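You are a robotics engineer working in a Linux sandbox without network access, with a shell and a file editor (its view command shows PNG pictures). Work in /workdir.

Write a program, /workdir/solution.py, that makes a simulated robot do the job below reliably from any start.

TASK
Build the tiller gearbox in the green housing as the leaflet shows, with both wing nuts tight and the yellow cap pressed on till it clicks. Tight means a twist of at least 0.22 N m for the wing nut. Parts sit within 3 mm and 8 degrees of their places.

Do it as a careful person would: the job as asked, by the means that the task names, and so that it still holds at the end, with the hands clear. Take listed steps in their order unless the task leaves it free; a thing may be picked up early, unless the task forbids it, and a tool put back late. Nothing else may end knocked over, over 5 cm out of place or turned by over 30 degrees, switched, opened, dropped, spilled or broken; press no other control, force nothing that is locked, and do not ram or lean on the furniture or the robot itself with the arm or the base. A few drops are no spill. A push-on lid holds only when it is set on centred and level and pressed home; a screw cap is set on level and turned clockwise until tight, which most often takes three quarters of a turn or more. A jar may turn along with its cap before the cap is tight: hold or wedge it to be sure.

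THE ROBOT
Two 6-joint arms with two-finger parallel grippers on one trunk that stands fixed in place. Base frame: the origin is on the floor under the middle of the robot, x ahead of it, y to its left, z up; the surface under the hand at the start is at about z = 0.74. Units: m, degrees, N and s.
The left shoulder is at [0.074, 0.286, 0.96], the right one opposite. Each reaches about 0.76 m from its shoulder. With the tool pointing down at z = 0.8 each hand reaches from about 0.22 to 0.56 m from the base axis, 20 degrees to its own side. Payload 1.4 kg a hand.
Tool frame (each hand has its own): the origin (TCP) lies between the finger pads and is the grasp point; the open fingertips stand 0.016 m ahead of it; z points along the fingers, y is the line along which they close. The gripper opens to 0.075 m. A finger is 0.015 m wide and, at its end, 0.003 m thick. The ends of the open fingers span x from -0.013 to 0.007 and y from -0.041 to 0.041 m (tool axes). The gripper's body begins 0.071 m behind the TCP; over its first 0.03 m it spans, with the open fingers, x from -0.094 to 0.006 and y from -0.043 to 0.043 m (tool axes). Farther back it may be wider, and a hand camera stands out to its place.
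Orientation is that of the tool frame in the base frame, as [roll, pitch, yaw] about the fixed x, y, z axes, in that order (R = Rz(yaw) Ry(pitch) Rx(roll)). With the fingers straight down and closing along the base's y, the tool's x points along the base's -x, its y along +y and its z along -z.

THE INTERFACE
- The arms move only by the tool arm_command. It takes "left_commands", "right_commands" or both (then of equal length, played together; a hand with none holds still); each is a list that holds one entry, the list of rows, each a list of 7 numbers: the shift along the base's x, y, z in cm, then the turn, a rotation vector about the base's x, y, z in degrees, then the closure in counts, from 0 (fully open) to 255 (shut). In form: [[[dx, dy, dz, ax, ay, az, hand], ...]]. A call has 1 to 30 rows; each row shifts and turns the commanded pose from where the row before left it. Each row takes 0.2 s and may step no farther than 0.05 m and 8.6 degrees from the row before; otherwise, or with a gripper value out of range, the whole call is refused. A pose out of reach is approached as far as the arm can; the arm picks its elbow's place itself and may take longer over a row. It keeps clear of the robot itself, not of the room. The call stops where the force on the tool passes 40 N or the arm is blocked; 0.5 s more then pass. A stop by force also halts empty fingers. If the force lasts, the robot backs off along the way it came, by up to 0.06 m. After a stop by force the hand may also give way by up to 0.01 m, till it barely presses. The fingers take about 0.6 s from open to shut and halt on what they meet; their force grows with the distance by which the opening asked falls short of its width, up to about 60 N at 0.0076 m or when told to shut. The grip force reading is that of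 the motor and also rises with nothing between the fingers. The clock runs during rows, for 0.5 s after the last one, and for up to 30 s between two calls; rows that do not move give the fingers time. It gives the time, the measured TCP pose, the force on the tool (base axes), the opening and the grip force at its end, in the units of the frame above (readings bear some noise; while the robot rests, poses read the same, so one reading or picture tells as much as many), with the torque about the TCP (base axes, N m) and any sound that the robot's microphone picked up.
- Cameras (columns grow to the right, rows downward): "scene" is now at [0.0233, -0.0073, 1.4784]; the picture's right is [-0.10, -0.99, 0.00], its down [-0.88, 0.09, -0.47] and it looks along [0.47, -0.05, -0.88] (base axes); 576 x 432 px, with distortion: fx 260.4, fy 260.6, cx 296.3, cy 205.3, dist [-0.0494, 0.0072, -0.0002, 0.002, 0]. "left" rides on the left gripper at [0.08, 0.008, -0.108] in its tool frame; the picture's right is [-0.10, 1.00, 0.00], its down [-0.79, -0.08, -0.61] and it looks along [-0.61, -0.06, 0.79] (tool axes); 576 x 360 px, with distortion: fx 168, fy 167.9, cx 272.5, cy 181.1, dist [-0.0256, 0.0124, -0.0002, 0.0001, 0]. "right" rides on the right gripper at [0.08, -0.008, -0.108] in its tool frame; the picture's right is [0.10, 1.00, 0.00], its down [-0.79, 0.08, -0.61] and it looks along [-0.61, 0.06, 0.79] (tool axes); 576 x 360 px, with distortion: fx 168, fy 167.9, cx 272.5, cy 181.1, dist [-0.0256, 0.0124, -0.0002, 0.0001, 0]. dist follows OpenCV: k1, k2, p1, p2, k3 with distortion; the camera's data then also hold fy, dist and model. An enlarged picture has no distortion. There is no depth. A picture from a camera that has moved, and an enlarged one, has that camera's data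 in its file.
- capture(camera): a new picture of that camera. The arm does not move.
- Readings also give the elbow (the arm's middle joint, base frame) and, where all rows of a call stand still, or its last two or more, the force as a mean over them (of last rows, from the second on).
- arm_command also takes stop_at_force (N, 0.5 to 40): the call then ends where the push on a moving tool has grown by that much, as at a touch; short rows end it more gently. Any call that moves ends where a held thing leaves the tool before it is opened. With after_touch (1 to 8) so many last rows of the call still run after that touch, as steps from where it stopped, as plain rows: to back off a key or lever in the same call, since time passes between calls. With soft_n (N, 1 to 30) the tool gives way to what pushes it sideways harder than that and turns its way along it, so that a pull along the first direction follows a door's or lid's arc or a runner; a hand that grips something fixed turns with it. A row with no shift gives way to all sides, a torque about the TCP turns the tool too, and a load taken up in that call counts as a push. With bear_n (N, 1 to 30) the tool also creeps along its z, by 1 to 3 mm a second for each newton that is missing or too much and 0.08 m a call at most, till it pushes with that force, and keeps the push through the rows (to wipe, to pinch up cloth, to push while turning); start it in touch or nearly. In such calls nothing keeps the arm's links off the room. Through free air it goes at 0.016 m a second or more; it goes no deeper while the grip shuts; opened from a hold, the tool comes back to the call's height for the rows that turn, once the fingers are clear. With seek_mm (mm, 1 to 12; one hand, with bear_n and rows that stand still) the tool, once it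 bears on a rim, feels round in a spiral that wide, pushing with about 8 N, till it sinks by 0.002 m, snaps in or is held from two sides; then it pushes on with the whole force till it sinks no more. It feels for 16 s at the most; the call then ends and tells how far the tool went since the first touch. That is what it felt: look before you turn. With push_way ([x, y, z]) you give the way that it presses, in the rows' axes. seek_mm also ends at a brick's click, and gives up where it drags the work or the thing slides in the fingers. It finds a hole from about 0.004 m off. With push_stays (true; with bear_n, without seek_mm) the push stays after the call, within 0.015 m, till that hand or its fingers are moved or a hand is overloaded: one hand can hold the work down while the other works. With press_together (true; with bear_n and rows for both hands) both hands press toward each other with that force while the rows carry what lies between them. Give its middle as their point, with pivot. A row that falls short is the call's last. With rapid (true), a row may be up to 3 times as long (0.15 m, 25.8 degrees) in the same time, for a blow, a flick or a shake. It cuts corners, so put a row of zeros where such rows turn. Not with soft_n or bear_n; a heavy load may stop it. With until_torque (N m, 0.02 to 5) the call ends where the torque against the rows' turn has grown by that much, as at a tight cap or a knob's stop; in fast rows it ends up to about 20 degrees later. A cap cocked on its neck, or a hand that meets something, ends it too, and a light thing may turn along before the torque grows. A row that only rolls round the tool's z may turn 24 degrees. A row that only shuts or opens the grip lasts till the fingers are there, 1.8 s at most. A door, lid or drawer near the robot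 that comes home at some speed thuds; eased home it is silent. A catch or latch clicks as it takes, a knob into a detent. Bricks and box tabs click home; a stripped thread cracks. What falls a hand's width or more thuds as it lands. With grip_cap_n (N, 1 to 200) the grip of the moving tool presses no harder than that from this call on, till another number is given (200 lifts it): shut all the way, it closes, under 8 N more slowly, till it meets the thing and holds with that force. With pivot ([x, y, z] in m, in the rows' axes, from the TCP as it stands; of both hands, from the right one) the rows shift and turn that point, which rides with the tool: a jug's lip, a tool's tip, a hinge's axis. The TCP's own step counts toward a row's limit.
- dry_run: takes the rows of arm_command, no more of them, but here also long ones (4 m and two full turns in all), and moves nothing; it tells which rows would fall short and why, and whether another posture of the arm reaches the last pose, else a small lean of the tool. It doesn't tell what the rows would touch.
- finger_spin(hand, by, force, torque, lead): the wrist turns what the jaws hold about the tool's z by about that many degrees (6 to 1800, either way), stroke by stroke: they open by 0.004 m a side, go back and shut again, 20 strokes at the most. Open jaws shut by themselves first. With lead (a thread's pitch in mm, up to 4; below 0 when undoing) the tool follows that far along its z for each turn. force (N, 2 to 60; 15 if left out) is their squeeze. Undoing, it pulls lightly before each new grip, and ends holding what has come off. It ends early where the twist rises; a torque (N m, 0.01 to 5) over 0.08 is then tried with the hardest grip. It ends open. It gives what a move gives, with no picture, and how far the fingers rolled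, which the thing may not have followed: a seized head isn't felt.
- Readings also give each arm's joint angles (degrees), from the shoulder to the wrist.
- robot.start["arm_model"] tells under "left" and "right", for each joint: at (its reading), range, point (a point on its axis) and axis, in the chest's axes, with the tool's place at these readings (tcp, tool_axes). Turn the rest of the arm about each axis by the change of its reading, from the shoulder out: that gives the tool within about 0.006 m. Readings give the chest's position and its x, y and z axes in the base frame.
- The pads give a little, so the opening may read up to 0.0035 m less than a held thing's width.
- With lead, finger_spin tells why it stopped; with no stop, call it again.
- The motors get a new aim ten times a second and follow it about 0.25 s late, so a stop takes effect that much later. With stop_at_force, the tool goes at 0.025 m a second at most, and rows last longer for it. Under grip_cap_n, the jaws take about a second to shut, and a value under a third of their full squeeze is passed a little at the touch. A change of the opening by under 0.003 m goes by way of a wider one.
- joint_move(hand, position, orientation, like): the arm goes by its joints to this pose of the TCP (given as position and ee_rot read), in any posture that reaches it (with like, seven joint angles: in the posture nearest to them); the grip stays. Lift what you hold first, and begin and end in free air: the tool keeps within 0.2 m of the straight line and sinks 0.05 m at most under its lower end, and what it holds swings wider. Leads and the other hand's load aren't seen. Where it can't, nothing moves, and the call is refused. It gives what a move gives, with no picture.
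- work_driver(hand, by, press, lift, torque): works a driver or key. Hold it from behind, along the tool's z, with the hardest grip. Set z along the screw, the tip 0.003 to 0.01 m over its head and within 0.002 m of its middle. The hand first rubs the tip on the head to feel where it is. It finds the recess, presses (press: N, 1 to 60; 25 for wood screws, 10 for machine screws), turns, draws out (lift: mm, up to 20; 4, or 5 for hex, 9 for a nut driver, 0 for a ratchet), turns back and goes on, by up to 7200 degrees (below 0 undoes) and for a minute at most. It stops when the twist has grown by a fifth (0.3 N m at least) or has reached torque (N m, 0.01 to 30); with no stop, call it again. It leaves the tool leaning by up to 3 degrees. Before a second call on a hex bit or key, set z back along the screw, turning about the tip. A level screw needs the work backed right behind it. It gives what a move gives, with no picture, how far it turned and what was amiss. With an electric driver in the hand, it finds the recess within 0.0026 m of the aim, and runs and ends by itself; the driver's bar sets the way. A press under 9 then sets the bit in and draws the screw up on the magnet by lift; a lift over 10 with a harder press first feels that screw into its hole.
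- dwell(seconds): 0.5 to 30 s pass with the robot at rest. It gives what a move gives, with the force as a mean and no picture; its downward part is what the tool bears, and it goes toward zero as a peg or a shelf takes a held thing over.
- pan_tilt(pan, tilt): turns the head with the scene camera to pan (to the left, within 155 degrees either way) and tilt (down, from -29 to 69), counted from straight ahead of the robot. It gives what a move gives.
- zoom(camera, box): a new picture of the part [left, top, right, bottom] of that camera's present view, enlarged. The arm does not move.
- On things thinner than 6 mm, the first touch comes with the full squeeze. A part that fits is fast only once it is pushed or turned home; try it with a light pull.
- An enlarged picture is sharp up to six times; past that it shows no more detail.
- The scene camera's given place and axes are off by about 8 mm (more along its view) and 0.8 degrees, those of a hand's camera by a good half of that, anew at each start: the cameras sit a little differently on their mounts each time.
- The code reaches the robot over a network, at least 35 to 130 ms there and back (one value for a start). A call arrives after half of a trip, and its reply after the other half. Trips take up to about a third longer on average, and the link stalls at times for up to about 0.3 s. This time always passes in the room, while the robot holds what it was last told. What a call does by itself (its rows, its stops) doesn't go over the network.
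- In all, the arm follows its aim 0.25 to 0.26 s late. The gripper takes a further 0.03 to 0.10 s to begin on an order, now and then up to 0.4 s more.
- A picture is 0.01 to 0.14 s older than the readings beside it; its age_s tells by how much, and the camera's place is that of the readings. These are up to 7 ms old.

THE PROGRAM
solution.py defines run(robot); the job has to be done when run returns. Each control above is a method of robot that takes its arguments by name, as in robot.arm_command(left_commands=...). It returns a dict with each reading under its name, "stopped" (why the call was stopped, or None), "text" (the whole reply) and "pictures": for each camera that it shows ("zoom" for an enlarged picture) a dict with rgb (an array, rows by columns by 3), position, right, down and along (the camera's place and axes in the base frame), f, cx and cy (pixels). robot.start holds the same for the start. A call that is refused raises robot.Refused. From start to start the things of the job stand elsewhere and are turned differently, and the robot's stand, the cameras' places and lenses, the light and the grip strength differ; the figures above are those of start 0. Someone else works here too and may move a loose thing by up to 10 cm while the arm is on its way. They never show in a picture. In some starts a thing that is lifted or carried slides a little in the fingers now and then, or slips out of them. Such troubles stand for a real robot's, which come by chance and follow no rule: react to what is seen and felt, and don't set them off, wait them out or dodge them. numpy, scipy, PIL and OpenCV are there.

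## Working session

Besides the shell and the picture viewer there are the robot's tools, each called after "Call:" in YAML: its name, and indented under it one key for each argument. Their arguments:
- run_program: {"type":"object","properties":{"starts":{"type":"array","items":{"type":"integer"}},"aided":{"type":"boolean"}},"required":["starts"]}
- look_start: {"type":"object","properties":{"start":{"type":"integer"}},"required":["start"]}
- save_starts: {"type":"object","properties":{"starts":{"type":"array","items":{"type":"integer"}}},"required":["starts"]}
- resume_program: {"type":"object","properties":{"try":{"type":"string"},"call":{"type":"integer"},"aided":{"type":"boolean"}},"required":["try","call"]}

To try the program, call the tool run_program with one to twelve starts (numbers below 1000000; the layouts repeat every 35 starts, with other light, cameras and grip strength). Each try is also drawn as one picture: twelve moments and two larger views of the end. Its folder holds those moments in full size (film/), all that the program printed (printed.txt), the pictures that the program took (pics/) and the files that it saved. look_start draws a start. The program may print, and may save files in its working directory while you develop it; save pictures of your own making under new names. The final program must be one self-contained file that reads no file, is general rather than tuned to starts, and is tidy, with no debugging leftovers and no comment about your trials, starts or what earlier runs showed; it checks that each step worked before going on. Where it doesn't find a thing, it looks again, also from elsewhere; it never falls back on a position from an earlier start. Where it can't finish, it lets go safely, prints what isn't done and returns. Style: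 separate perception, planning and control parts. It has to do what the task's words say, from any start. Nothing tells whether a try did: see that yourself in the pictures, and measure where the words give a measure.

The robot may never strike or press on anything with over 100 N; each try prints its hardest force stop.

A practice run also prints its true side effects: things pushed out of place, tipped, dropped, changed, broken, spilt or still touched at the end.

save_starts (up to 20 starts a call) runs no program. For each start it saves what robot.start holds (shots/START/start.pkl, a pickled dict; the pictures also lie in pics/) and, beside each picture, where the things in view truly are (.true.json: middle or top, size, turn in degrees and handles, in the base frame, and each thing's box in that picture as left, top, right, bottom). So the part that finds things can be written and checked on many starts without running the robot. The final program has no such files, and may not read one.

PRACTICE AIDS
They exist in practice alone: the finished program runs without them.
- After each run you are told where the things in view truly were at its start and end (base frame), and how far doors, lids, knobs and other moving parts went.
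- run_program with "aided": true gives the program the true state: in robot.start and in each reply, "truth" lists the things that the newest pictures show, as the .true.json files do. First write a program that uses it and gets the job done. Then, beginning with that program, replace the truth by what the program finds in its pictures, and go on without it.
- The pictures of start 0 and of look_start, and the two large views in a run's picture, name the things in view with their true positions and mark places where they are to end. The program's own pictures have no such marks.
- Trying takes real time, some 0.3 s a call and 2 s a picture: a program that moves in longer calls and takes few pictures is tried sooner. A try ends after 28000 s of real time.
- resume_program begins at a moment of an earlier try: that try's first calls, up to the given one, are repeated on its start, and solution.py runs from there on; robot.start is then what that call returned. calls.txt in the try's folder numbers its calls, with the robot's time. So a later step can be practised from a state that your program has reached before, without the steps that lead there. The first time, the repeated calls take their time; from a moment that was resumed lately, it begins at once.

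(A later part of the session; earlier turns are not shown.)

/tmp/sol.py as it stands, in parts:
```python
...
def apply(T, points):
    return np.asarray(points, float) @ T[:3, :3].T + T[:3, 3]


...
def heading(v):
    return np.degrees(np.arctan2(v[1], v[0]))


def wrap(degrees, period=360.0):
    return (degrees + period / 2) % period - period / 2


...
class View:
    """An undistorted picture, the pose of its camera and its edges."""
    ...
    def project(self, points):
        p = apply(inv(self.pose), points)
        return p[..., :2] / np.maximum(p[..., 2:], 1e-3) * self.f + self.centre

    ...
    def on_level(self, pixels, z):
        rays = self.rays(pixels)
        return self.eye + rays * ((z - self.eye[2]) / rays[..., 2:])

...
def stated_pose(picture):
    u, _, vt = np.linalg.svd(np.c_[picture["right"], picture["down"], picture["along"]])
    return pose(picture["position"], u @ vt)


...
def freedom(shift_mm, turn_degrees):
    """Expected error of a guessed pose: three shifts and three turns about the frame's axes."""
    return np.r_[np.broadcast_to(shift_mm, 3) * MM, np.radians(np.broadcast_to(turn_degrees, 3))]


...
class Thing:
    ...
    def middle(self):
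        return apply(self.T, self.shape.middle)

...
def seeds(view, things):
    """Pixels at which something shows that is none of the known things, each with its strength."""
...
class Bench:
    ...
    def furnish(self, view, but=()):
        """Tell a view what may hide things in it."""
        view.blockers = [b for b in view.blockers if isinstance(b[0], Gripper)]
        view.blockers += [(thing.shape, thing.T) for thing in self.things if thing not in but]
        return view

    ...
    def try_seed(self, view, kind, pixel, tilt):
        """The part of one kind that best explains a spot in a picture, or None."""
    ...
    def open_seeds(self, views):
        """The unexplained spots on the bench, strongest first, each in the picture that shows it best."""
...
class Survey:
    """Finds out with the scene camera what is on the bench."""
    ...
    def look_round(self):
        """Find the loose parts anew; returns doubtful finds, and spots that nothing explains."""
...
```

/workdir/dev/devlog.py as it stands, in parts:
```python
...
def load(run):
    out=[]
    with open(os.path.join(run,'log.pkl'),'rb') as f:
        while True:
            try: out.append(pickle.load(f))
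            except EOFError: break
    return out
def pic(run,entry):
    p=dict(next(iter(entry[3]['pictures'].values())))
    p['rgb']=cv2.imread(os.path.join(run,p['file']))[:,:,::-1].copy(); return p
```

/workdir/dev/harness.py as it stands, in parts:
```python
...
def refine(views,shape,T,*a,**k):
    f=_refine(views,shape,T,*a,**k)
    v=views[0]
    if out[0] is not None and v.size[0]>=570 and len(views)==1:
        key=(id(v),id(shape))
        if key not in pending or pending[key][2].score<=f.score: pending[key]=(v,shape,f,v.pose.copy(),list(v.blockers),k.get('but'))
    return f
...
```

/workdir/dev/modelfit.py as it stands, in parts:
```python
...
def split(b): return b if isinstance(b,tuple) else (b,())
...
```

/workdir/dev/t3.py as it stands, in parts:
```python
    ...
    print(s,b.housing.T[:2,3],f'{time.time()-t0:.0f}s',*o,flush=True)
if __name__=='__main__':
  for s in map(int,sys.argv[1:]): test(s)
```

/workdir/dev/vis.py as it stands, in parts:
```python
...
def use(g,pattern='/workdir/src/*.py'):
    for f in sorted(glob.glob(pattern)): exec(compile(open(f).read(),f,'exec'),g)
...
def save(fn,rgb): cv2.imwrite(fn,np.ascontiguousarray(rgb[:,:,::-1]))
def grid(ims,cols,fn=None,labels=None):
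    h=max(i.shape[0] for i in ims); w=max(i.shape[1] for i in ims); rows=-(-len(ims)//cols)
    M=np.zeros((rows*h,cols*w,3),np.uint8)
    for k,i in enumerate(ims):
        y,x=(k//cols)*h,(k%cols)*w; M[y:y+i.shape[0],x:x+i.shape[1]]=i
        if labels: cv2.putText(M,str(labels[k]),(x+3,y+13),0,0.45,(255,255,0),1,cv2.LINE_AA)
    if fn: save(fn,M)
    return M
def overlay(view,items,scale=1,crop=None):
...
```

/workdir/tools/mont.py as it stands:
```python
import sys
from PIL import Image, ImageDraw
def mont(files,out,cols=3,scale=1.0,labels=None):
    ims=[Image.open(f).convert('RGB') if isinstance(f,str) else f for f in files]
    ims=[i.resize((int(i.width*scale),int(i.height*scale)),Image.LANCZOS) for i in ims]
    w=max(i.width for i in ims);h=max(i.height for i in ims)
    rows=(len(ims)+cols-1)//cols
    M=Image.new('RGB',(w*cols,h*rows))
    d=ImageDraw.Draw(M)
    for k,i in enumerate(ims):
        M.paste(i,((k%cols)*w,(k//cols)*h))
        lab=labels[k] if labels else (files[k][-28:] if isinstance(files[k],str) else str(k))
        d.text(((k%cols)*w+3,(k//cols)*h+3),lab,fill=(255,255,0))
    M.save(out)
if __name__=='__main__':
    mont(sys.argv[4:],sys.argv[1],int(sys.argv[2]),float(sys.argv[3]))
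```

```bash
cd /workdir; cat dev/survey_data.py; cat src/b_solids.py
```

```text
from vis import *
use(globals())
def survey_views(s):
    run=f'/workdir/runs/007_start{s}' if s<12 else f'/workdir/runs/008_start{s}'
    L=load(run); Z=[e for e in L if e[1]=='zoom'][-16:]
    V=[View(pic(run,e)) for e in Z]
    H=locate(V[0],HOUSING,[pose((0.43,-0.03,0.74),turn(UP,-90))],0.15,freedom(10,2),normal=UP); H=refine([V[1]],HOUSING,H.T,freedom(10,2)).T
    class h: pose=V[0].pose
    H=Head.level(h,H)
    for v in V: v.pose=h.pose
    truth={}
    for e in L:
        for t in e[3].get('truth',[]): truth[t['name'],tuple(np.round(t['centre'],2))]=t
    return V,H,list(truth.values())
NAMES={'flanged bush':'bush','dowel pin':'dowel','red housing gasket':'gasket','gear cover':'cover','yellow blanking cap':'cap'}
def make_bench(V,H):
    b=Bench(H); FLAT=b.FLAT
    B=locate(V[3],BOARD,[H@pose((0.286,-0.015,0))],0.1,FLAT,normal=UP); B=refine(V[4:],BOARD,B.T,FLAT)
    R=locate(V[2],RACK,[H@pose((-0.3,-0.12,0))],0.1,FLAT,normal=UP)
    b.fixed+=[Thing(BOARD,B.T),Thing(RACK,R.T),Thing(ROBOT,pose((0,0,TABLE_Z)))]
    fits=[locate(v,LEAFLET,[H@pose((0,0.24,0),turn(UP,a))@pose(rotation=turn([1,0,0],62))@pose((0,0.148,0)) for a in range(-12,13,2)],0.25,freedom((10,10,1),(1,1,3)),normal=UP) for v in V[2:4]]
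    L=max(fits,key=lambda f:f.score); L=refine(V[2:4],LEAFLET,L.T,freedom((10,10,1),(2,2,3)))
    b.fixed.append(Thing(LEAFLET,L.T,score=L.score))
    for kind,z,c in ((GASKET,0.757,(-0.3,-0.12)),(COVER,0.74,(-0.3,0.12))):
        f=locate(V[2],kind.shape,[pose(apply(H,(*c,z-0.74)),R) for R in attitudes(kind,0)],0.15,freedom((10,10,1),(1,1,5)),normal=UP)
        b.parts.append(Thing(kind.shape,f.T,kind,f.score))
    return b
def report(b,truth):
    out=[]; left=list(b.parts); bad=[]
    for t in truth:
        n=NAMES.get(t['name'],t['name'])
        if 'leaf' in n or 'tin' in n or 'carton' in n: continue
        at=np.array(t['centre'])+OFFSET[0]
        c=[p for p in left if p.kind.name==n and np.linalg.norm(p.middle-at)<0.015]
        if not c: out.append(f'MISSED {n} {t["centre"]} {t.get("tilt")}'); bad.append(at); continue
        p=c[0]; left.remove(p); dz=(p.middle-at)[2]
        o=(f'(tilt {p.tilt:.0f}/{t.get("tilt")})' if abs(p.tilt-(t.get("tilt") or 0))>8 else '')+(f'(yaw)' if n=='cover' and abs(wrap(heading(p.T[:3,0])-t['yaw']))>5 else '')+(f'(dz {dz*1e3:.0f})' if abs(dz)>0.004 else '')
        if o: out.append(f'{n[:3]}{p.score*100:.0f}'+o); bad.append(at)
    return ' '.join(out+[f'FALSE {p.kind.name} {p.middle.round(3)} {p.score:.2f} tilt {p.tilt:.0f}' for p in left]),bad+[p.middle for p in left]
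OFFSET=[0]


# ======================================================================================
# Shapes of the things
# ======================================================================================

class Solid:
    """An upright prism: all points from `bore` to `r` away from a centred rectangle. Given in mm.

    `edges` names the edges that show in pictures: t and b the outer rims at top and bottom, i and j the
    inner ones, s the outline of the side; T and B are rims that show only as part of the outline.
    """

    def __init__(self, r, z0, z1, at=(0, 0), half=(0, 0), bore=0.0, edges="tbis"):
        self.r, self.z0, self.z1, self.bore = r * MM, z0 * MM, z1 * MM, bore * MM
        self.at, self.half = np.array(at) * MM, np.array(half) * MM
        self.edges = edges if bore else edges.replace("i", "")

    def radial(self, xy):
        x, y = np.abs(xy[..., 0] - self.at[0]) - self.half[0], np.abs(xy[..., 1] - self.at[1]) - self.half[1]
        return np.hypot(np.maximum(x, 0), np.maximum(y, 0)) + np.minimum(np.maximum(x, y), 0)

    def distance(self, points):
        """Distance of points from the solid; not above zero inside."""
        radial = self.radial(points[..., :2])
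        across = np.maximum(radial - self.r, self.bore - radial) if self.bore else radial - self.r
        along = np.maximum(points[..., 2] - self.z1, self.z0 - points[..., 2])
        return np.where((across > 0) & (along > 0), np.hypot(across, along), np.maximum(across, along))

    def hides(self, points, eye, skin=0.15 * MM):
        """Whether the solid lies between the eye and each point."""
        ray = eye - points
        rise = np.where(np.abs(ray[:, 2]) < 1e-9, 1e-9, ray[:, 2])
        a, b = (self.z0 + skin - points[:, 2]) / rise, (self.z1 - skin - points[:, 2]) / rise
        first, last = np.maximum(np.minimum(a, b), 0), np.minimum(np.maximum(a, b), 1)
        flat = ray[:, :2]
        nearest = ((self.at - points[:, :2]) * flat).sum(1) / np.maximum((flat * flat).sum(1), 1e-12)
        steps = np.linspace(0, 1, 8 if self.half.any() else 2)
        t = np.c_[first[:, None] + (last - first)[:, None] * steps, np.clip(nearest, first, last)]
        radial = self.radial(points[:, None, :2] + t[..., None] * flat[:, None])
        through = radial.min(1) < self.r - skin
        if self.bore:
            through &= radial.max(1) > self.bore + skin
        return (first < last) & through

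    def rim(self, radius, z, step):
        """Points and tangents all round at one radius and height."""
        hx, hy = self.half
        n_arc = 0 if radius < 0.6 * MM else max(3, int(radius * np.pi / 2 / step))
        n_x, n_y = int(2 * hx / step), int(2 * hy / step)
        points, tangents = [], []
        for k, (sx, sy) in enumerate(((1, 1), (-1, 1), (-1, -1), (1, -1))):
            a = (k + (np.arange(n_arc) + 0.5) / max(n_arc, 1)) * np.pi / 2
            points.append(np.c_[sx * hx + radius * np.cos(a), sy * hy + radius * np.sin(a)])
            tangents.append(np.c_[-np.sin(a), np.cos(a)])
            n = n_x if k % 2 == 0 else n_y
            s = (np.arange(n) + 0.5) / max(n, 1) * 2 - 1
            if k % 2 == 0:
                points.append(np.c_[s * hx, np.full(n, sy * (hy + radius))])
            else:
                points.append(np.c_[np.full(n, sx * (hx + radius)), s * hy])
            tangents.append(np.tile([-sy, 0] if k % 2 == 0 else [0, sx], (n, 1)))
        points, tangents = np.vstack(points) + self.at, np.vstack(tangents)
        return np.c_[points, np.full(len(points), z)], np.c_[tangents, np.zeros(len(points))]

    def outline(self, eye, step):
        """Points on the two lines where the side of a round solid turns away from the eye."""
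        to_eye = eye[:2] - self.at
        distance = np.linalg.norm(to_eye)
        if distance < 1.2 * self.r or self.half.any():
            return np.zeros((0, 3))
        a = np.arctan2(to_eye[1], to_eye[0]) + np.array([1, -1]) * np.arccos(self.r / distance)
        n = max(1, int((self.z1 - self.z0) / step))
        z = self.z0 + (np.arange(n) + 0.5) / n * (self.z1 - self.z0)
        xy = self.at + self.r * np.c_[np.cos(a), np.sin(a)]
        return np.c_[np.repeat(xy, n, 0), np.tile(z, 2)]


def plate_edges(outline, frame, thickness, across=()):
    """Edges of a flat plate in mm, each as start, end and the normals of the two faces that meet there.

    The outline runs anticlockwise in the frame's xy plane; `across` lists corners whose cross edge shows.
    """
    corners = np.c_[outline, np.zeros(len(outline))]
    sides = np.diff(corners, axis=0)
    normals = np.cross(sides, UP) / np.linalg.norm(sides, axis=1, keepdims=True)
    edges = []
    for a, b, normal in zip(corners, corners[1:], normals):
        edges += [(a, b, normal, -UP), (a + UP * thickness, b + UP * thickness, normal, UP)]
    edges += [(corners[k], corners[k] + UP * thickness, normals[k - 1], normals[k]) for k in across]
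    return [(apply(frame, a), apply(frame, b), frame[:3, :3] @ m, frame[:3, :3] @ n) for a, b, m, n in edges]


class Shape:
    """A rigid thing made of solids, with the edges that a camera sees of it."""

    def __init__(self, solids, step=1.5, lines=()):
        self.solids, self.step = solids, step * MM
        rows = [np.zeros((0, 13))]
        for s in solids:
            for key in s.edges.replace("s", ""):
                at_top = key in "tTi"
                p, t = s.rim(s.bore if key in "ij" else s.r, s.z1 if at_top else s.z0, self.step)
                face = np.tile(UP if at_top else -UP, (len(p), 1))
                free = np.ones(len(p), bool)
                for other in solids:
                    if other is not s:
                        free &= other.distance(p - face * 0.3 * MM) > -0.1 * MM
                side = np.cross(t, UP) * (-1 if key in "ij" else 1)
                rows.append(np.c_[p, t, side, face, np.full(len(p), key.isupper())][free])
        for a, b, first, second in lines:
            n = max(1, int(np.linalg.norm(b - a) / step))
            p = (a + (np.arange(n)[:, None] + 0.5) / n * (b - a)) * MM
            rows.append(np.c_[p, np.tile(np.r_[unit(b - a), first, second, 0], (n, 1))])
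        rows = np.vstack(rows)
        self.points, self.tangents, self.faces = rows[:, :3], rows[:, 3:6], rows[:, 6:12].reshape(-1, 2, 3)
        self.outline_only = rows[:, 12] > 0
        self.bottom, self.top = min(s.z0 for s in solids), max(s.z1 for s in solids)
        self.middle = np.array([0, 0, (self.bottom + self.top) / 2])
        self.extent = np.max([np.abs(s.at) + s.half + s.r for s in solids], axis=0)
        self.radius = max(np.linalg.norm(np.abs(s.at) + s.half) + s.r for s in solids)
        self.reach = np.hypot(self.radius, (self.top - self.bottom) / 2)
        self.balls = np.array([(*s.at, (s.z0 + s.z1) / 2, np.hypot(np.linalg.norm(s.half) + s.r, (s.z1 - s.z0) / 2))
                               for s in solids])

    def distance(self, points, enough=1.0):
        """Distance of points from the shape, up to `enough`."""
        least, (x, y, z) = np.full(points.shape[:-1], enough), np.ascontiguousarray(np.moveaxis(points, -1, 0))
        for s in self.solids:
            (x0, y0), (x1, y1) = s.at - s.half - s.r - enough, s.at + s.half + s.r + enough
            near = (z < s.z1 + enough) & (z > s.z0 - enough) & (x > x0) & (x < x1) & (y > y0) & (y < y1)
            least[near] = np.minimum(least[near], s.distance(points[near]))
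        return least

    def hides(self, points, eye, skin=0.15 * MM):
        hidden = np.zeros(len(points), bool)
        if len(points):
            middle = points.mean(0)
            spread, sight = np.linalg.norm(points - middle, axis=1).max(), eye - middle
            offsets = self.balls[:, :3] - middle
            aside = np.linalg.norm(offsets - np.clip(offsets @ sight / (sight @ sight), 0, 1)[:, None] * sight, axis=1)
            for k in np.flatnonzero(aside < spread + self.balls[:, 3]):
                hidden[~hidden] = self.solids[k].hides(points[~hidden], eye, skin)
        return hidden

    def edges(self, eye):
        """Points and tangents of the edges seen from an eye, all in the shape's own frame."""
        facing = (np.einsum("nij,nj->ni", self.faces, eye - self.points) > 0).sum(1)
        shown = (facing == 1) | ((facing == 2) & ~self.outline_only)
        sides = np.vstack([np.zeros((0, 3))] + [s.outline(eye, self.step) for s in self.solids if "s" in s.edges])
        points = np.vstack([self.points[shown], sides])
        tangents = np.vstack([self.tangents[shown], np.tile(UP, (len(sides), 1))])
        seen = ~self.hides(points, eye)
        return points[seen], tangents[seen]

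    def skin(self, step=4 * MM):
        """Points spread over the outer surface."""
        return np.vstack([s.rim(s.r, z, step)[0] for s in self.solids
                          for z in np.linspace(s.z0, s.z1, 2 + int((s.z1 - s.z0) / step))])


class Group:
    """Posed shapes that stay together. Only those in `drawn` give edges; all of them hide what is behind them."""

    def __init__(self, drawn, others=()):
        self.drawn, self.members = drawn, [*drawn, *others]
        self.middle, self.reach = drawn[0][0].middle, drawn[0][0].reach

    def edges(self, eye):
        found = []
        for shape, T in self.drawn:
            points, tangents = shape.edges(apply(inv(T), eye))
            points, tangents = apply(T, points), tangents @ T[:3, :3].T
            for other, place in self.members:
                if place is not T:
                    seen = ~other.hides(apply(inv(place), points), apply(inv(place), eye))
                    points, tangents = points[seen], tangents[seen]
            found.append((points, tangents))
        return tuple(map(np.vstack, zip(*found)))
```

```bash
cd /workdir; cat > dev/t4.py <<'EOF'
"""t4.py KEY... : survey on recorded pictures. KEY = run prefix such as 026_start12 ; 'a','b' = halves of all"""
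from vis import *
import time,pickle,os,glob
use(globals()); LOG=lambda *a:None
NAMES={'flanged bush':'bush','dowel pin':'dowel','red housing gasket':'gasket','gear cover':'cover','yellow blanking cap':'cap'}
ALL=[f'007_start{k}' for k in range(12)]+[f'026_start{k}' for k in (12,13,14,15,16,17,18,19,39,46)]+['025_start2']
class FakeHead(Head):
    def __init__(s,run):
        L=load(run); Z=[e for e in L if e[1]=='zoom' and e[2]['camera']=='scene']; Z=Z[-16:] if '007' in run else Z[:22]
        s.pics=[pic(run,e) for e in Z]; s.pose=stated_pose(s.pics[-1]); s.truth={}
        for e in (L if '025' not in run else load('/workdir/runs/007_start2')):
            for t in e[3].get('truth',[]): s.truth[t['name'],tuple(np.round(t['centre'],2))]=t
        s.truth=list(s.truth.values()); s.cache={}
    def look(s,point,half_width):
        p=apply(inv(s.pose),point); f=288*p[2]/half_width
        cost=[np.linalg.norm((p[:2]/p[2]*q['f']+[q['cx'],q['cy']])/[576,432]-0.5)+abs(np.log(q['f']/f))*0.7 for q in s.pics]
        return View(s.pics[int(np.argmin(cost))],s.pose)
def survey(key):
    head=FakeHead('/workdir/runs/'+key); return Survey(head),head
def report(b,truth):
    big=[(p.middle-t['centre']) for p in b.parts for t in truth if NAMES.get(t['name'],t['name'])==p.kind.name and p.kind in (COVER,PINION,OUTPUT,DOUBLE,GASKET)]
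    offset=np.median(big,axis=0)*[1,1,0]
    out=[]; left=list(b.parts); bad=[]
    for t in truth:
        n=NAMES.get(t['name'],t['name'])
        if 'leaf' in n or 'tin' in n or 'carton' in n: continue
        at=np.array(t['centre'])+offset
        c=[p for p in left if p.kind.name==n and np.linalg.norm(p.middle-at)<0.015]
        if not c: out.append(f'MISSED {n} {t["centre"]} {t.get("tilt")}'); bad.append(at); continue
        p=c[0]; left.remove(p); dz=(p.middle-at)[2]; tt=t.get("tilt") or 0
        o=(f'(tilt {p.tilt:.0f}/{tt})' if abs(p.tilt-tt)>8 or tt>8 else '')+(f'(yaw)' if n=='cover' and abs(wrap(heading(p.T[:3,0])-t['yaw']))>5 else '')+(f'(dz {dz*1e3:.0f})' if abs(dz)>0.004 else '')
        if o or p.score<p.kind.sure: out.append(f'{n[:3]}{p.score*100:.0f}'+o); bad+=[at] if abs(p.tilt-tt)>8 else []
    return ' '.join(out+[f'FALSE {p.kind.name} {p.middle.round(3)} {p.score:.2f} tilt {p.tilt:.0f}' for p in left]),bad+[p.middle for p in left]
if __name__=='__main__':
  keys=ALL[::2] if sys.argv[1]=='a' else ALL[1::2] if sys.argv[1]=='b' else sys.argv[1:]
  for key in keys:
    t0=time.time(); s,head=survey(key); t1=time.time(); doubtful,spots=s.look_round(); b=s.bench
    text,bad=report(b,head.truth)
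    print(key,f'{t1-t0:.0f}s {time.time()-t1:.0f}s spots {len(spots)}',text,flush=True)
    for k,p in enumerate(bad):
        v=b.furnish(head.look(p,0.16)); im=overlay(v,[(t.shape,t.T) for t in b.parts],2); c=(v.project(p)*2).astype(int)
        for _,u in seeds(v,b.things): cv2.circle(im,tuple((u*2).astype(int).tolist()),5,(255,0,0),1)
        im=cv2.copyMakeBorder(im,140,140,140,140,cv2.BORDER_CONSTANT)[max(c[1],0):c[1]+280,max(c[0],0):c[0]+280]
        if im.size: cv2.putText(im:=im.copy(),key,(3,14),0,0.5,(255,255,0),1); save(f'/workdir/view/d{key}_{k}.png',im)
EOF
rm -f view/*; (timeout 570 python3 dev/t4.py a > /tmp/a.txt 2>&1 &) ; timeout 570 python3 dev/t4.py b > /tmp/b.txt 2>&1; sleep 5; cat /tmp/a.txt /tmp/b.txt
```

```text
007_start0 2s 29s spots 15 cap67(tilt 18/20)
007_start2 3s 122s spots 18 bus68(tilt 180/180) out46(tilt 59/60) MISSED dowel [0.376, -0.103, 0.76] 0
007_start4 2s 37s spots 11 MISSED dowel [0.317, -0.218, 0.745] 90 cap65(tilt 26/29) MISSED dowel [0.429, -0.047, 0.76] 0
007_start6 3s 47s spots 21 MISSED bush [0.471, -0.433, 0.76] 0 dow72(dz -9)
007_start8 3s 36s spots 19 dow56
007_start10 3s 33s spots 25 cap66(tilt 22/22)
026_start12 2s 27s spots 14 
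026_start14 3s 29s spots 26 
026_start16 2s 25s spots 12 
026_start18 2s 43s spots 16 bus62(tilt 180/180) MISSED dowel [0.29, -0.082, 0.745] 90 cap70(tilt 29/19)
026_start39 2s 47s spots 19 MISSED bush [0.186, -0.138, 0.751] 0 MISSED dowel [0.317, -0.218, 0.745] 90 cap67(tilt 26/29) MISSED dowel [0.429, -0.047, 0.76] 0
007_start1 3s 27s spots 25 
007_start3 2s 20s spots 25 
007_start5 2s 32s spots 19 bus66(tilt 180/180)
007_start7 2s 27s spots 16 
007_start9 3s 32s spots 14 
007_start11 3s 46s spots 31 dou54(tilt 50/53) cap62(tilt 27/23)
026_start13 3s 123s spots 23 out50(dz 8)
026_start15 3s 102s spots 19 dou45(tilt 35/36)
026_start17 2s 31s spots 15 bus69(tilt 180/180)
026_start19 2s 53s spots 11 MISSED wing nut [0.173, 0.044, 0.749] 0 FALSE wing nut [0.295 0.351 0.769] 0.48 tilt 112
```

```bash
cd /workdir; sleep 20; tail -n 2 /tmp/a.txt /tmp/b.txt; python3 tools/mont.py view/m.png 5 0.9 view/d*.png; ls view
```

```text
==> /tmp/a.txt <==
026_start18 2s 43s spots 16 bus62(tilt 180/180) MISSED dowel [0.29, -0.082, 0.745] 90 cap70(tilt 29/19)
026_start39 2s 47s spots 19 MISSED bush [0.186, -0.138, 0.751] 0 MISSED dowel [0.317, -0.218, 0.745] 90 cap67(tilt 26/29) MISSED dowel [0.429, -0.047, 0.76] 0

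==> /tmp/b.txt <==
026_start17 2s 31s spots 15 bus69(tilt 180/180)
026_start19 2s 53s spots 11 MISSED wing nut [0.173, 0.044, 0.749] 0 FALSE wing nut [0.295 0.351 0.769] 0.48 tilt 112
d007_start2_0.png
d007_start4_0.png
d007_start4_1.png
d007_start6_0.png
d026_start18_0.png
d026_start18_1.png
d026_start19_0.png
d026_start19_1.png
d026_start39_0.png
d026_start39_1.png
d026_start39_2.png
m.png
```

View /workdir/view/m.png

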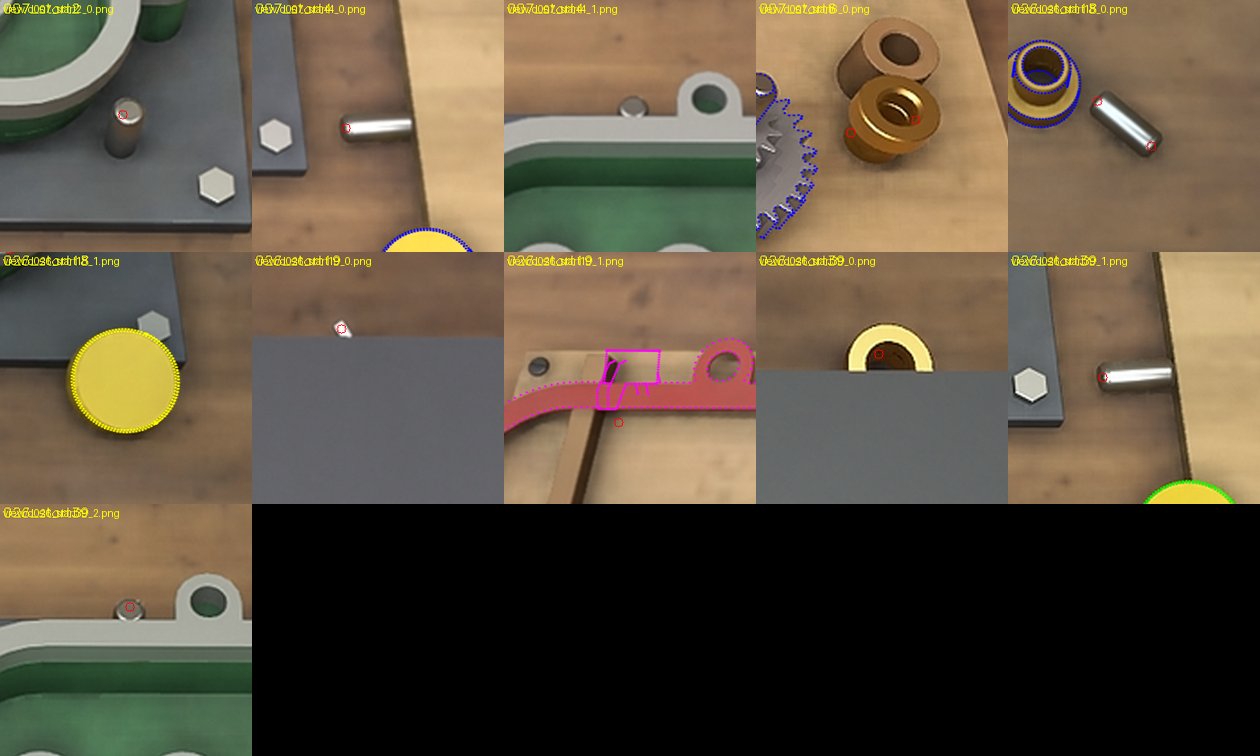

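```bash
cd /workdir; cat /tmp/a.txt /tmp/b.txt | grep -E "025|46"; cat > dev/t5.py <<'EOF'
"""t5.py KEY NAME x y : why a part is missed"""
from t4 import *
import t4
def bench_of(key):
    s,head=survey(key); return s,head
ims=[]
for key,name,x,y in [a.split(',') for a in sys.argv[1:]]:
    s,head=survey(key); b=s.bench; kind=next(k for k in SMALL_KINDS if k.name.startswith(name))
    at=np.array([float(x),float(y),0.755]); tiles=[head.look(p,0.16) for p in s.TILES]
    t0=time.time()
    for v,px in b.open_seeds(tiles):
        if np.linalg.norm(v.on_level(px,0.755)-at)<kind.shape.reach+0.025:
            for tilt in (0,*kind.tilts):
                t=time.time(); p=b.try_seed(b.furnish(v),kind,px,tilt)
                if p:
                    f=refine([v],kind.shape,p.T,freedom(0.1,0.1),(2,)); print(key,name,px.round(),tilt,'score %.2f raw %.2f n %d'%(p.score,f.score,f.count),p.middle,'tilt %.0f'%p.tilt,'%.1fs'%(time.time()-t))
                    if p.score>0.3:
                        im=overlay(v,[(kind.shape,p.T)],3,(280,280)); cv2.putText(im:=im.copy(),f'{key[4:]} {tilt} {p.score:.2f}',(3,14),0,0.5,(255,255,0),1); ims.append(im)
                else: print(key,name,px.round(),tilt,None,'%.1fs'%(time.time()-t))
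os.system('rm -f view/*'); grid(ims[:15],5,'/workdir/view/a.png')
EOF
python3 dev/t5.py 007_start2,dow,0.376,-0.11 007_start4,dow,0.317,-0.218 007_start6,bus,0.471,-0.433 026_start18,dow,0.29,-0.082 026_start39,bus,0.186,-0.138 025_start2,out,0.507,-0.11
```

```text
007_start2 3s 122s spots 18 bus68(tilt 180/180) out46(tilt 59/60) MISSED dowel [0.376, -0.103, 0.76] 0
007_start11 3s 46s spots 31 dou54(tilt 50/53) cap62(tilt 27/23)
007_start2 dow [449. 303.] 0 score 0.51 raw 0.51 n 132 [ 0.377 -0.114  0.759] tilt 0 0.2s
007_start2 dow [449. 303.] 90 score 0.23 raw 0.25 n 136 [ 0.378 -0.116  0.754] tilt 79 0.1s
007_start2 dow [449. 303.] 60 score 0.22 raw 0.22 n 137 [ 0.382 -0.102  0.793] tilt 61 0.3s
007_start4 dow [174. 117.] 0 None 0.1s
007_start4 dow [174. 117.] 90 score 0.41 raw 0.45 n 137 [ 0.316 -0.22   0.745] tilt 90 0.1s
007_start4 dow [174. 117.] 60 score 0.42 raw 0.46 n 138 [ 0.315 -0.219  0.749] tilt 60 0.2s
007_start6 bus [127. 140.] 0 None 0.0s
007_start6 bus [127. 140.] 180 None 0.0s
007_start6 bus [127. 140.] 76 None 0.0s
007_start6 bus [127. 140.] 25 None 0.0s
007_start6 bus [209. 155.] 0 None 0.2s
007_start6 bus [209. 155.] 180 score 0.41 raw 0.38 n 254 [ 0.476 -0.441  0.772] tilt 179 0.2s
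007_start6 bus [209. 155.] 76 score 0.44 raw 0.42 n 314 [ 0.475 -0.44   0.773] tilt 78 0.4s
007_start6 bus [209. 155.] 25 score 0.45 raw 0.49 n 303 [ 0.476 -0.44   0.764] tilt 33 0.4s
026_start18 dow [349. 122.] 0 None 0.2s
026_start18 dow [349. 122.] 90 None 0.1s
026_start18 dow [349. 122.] 60 None 0.2s
026_start18 dow [414. 168.] 0 None 0.1s
026_start18 dow [414. 168.] 90 score 0.38 raw 0.41 n 137 [ 0.285 -0.083  0.746] tilt 97 0.1s
026_start18 dow [414. 168.] 60 score 0.51 raw 0.56 n 137 [ 0.285 -0.085  0.75 ] tilt 56 0.2s
026_start39 bus [101. 314.] 0 score 0.51 raw 0.51 n 214 [ 0.187 -0.142  0.751] tilt 0 0.1s
026_start39 bus [101. 314.] 180 score 0.30 raw 0.32 n 203 [ 0.19  -0.145  0.751] tilt 180 0.1s
026_start39 bus [101. 314.] 76 None 0.2s
026_start39 bus [101. 314.] 25 score 0.41 raw 0.44 n 214 [ 0.188 -0.143  0.752] tilt 15 0.3s
025_start2 out [444. 110.] 0 None 0.1s
025_start2 out [444. 110.] 60 score 0.33 raw 0.37 n 464 [ 0.446 -0.046  0.8  ] tilt 59 0.9s
025_start2 out [444. 110.] 45 None 0.7s
025_start2 out [444. 110.] 122 score 0.33 raw 0.38 n 468 [ 0.437 -0.046  0.795] tilt 121 0.9s
025_start2 out [444. 110.] 25 None 0.6s
025_start2 out [444. 110.] 75 None 0.5s
025_start2 out [446. 133.] 0 None 0.2s
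025_start2 out [446. 133.] 60 score 0.33 raw 0.37 n 464 [ 0.446 -0.046  0.8  ] tilt 59 0.7s
025_start2 out [446. 133.] 45 None 0.5s
025_start2 out [446. 133.] 122 score 0.33 raw 0.38 n 468 [ 0.437 -0.046  0.795] tilt 121 0.6s
025_start2 out [446. 133.] 25 None 0.5s
025_start2 out [446. 133.] 75 None 0.5s
025_start2 out [ 89. 112.] 0 None 0.2s
025_start2 out [ 89. 112.] 60 score 0.42 raw 0.46 n 381 [ 0.51  -0.103  0.776] tilt 56 0.7s
025_start2 out [ 89. 112.] 45 None 0.6s
025_start2 out [ 89. 112.] 122 score 0.38 raw 0.37 n 411 [ 0.477 -0.098  0.804] tilt 124 0.6s
025_start2 out [ 89. 112.] 25 None 0.5s
025_start2 out [ 89. 112.] 75 None 0.5s
025_start2 out [398. 106.] 0 None 0.1s
025_start2 out [398. 106.] 60 score 0.33 raw 0.37 n 464 [ 0.446 -0.046  0.8  ] tilt 59 0.7s
025_start2 out [398. 106.] 45 None 0.5s
025_start2 out [398. 106.] 122 score 0.33 raw 0.38 n 470 [ 0.437 -0.046  0.795] tilt 121 0.6s
025_start2 out [398. 106.] 25 None 0.6s
025_start2 out [398. 106.] 75 None 0.5s
025_start2 out [477. 316.] 0 None 0.2s
025_start2 out [477. 316.] 60 None 0.4s
025_start2 out [477. 316.] 45 None 0.6s
025_start2 out [477. 316.] 122 score 0.29 raw 0.31 n 513 [ 0.495 -0.118  0.776] tilt 124 0.8s
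025_start2 out [477. 316.] 25 None 0.6s
025_start2 out [477. 316.] 75 None 0.6s
```

View /workdir/view/a.png

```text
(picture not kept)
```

```bash
cd /workdir; pkill -f t4.py; cat > dev/t6.py <<'EOF'
from t4 import *
ims=[]
cases=[('007_start4',0.317,-0.218),('026_start18',0.29,-0.082),('025_start2',0.5,-0.11),('026_start15',0.347,-0.054),('026_start13',0.325,0.0),('026_start14',0.45,-0.42)]
for key,x,y in cases:
    head=FakeHead('/workdir/runs/'+key); p=np.array([x,y,0.755]); v=head.look(p,0.16); c=v.project(p).astype(int)
    L=np.log(v.smooth+4); ch=L[...,0]-L[...,2]; gr=L[...,1]-L[...,0]
    crop=lambda im:cv2.copyMakeBorder(im,120,120,120,120,cv2.BORDER_CONSTANT)[c[1]:c[1]+240,c[0]:c[0]+240]
    print(key,np.percentile(ch,[2,10,50,75,90]).round(2),np.percentile(gr,[2,10,50,75,90]).round(2))
    ims+=[crop(v.rgb),crop(cv2.applyColorMap(np.clip((ch+0.2)*255,0,255).astype(np.uint8),cv2.COLORMAP_TURBO)[:,:,::-1])]
os.system('rm -f view/*'); grid(ims,4,'/workdir/view/a.png')
EOF
python3 dev/t6.py
```

```text
007_start4 [-0.06 -0.04  0.46  0.49  0.52] [-0.27 -0.25 -0.17 -0.01  0.  ]
026_start18 [-0.14 -0.09  0.42  0.45  0.48] [-0.51 -0.2  -0.18  0.05  0.06]
025_start2 [-0.09 -0.06  0.48  0.55  0.59] [-0.26 -0.25 -0.21  0.03  0.32]
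026_start15 [0.13 0.15 0.68 0.72 0.78] [-0.37 -0.35 -0.26 -0.09  0.18]
026_start13 [0.06 0.07 0.43 0.6  0.64] [-0.35 -0.3  -0.2  -0.11 -0.05]
026_start14 [0.08 0.57 0.62 0.68 0.72] [-0.35 -0.33 -0.24 -0.22 -0.21]
```

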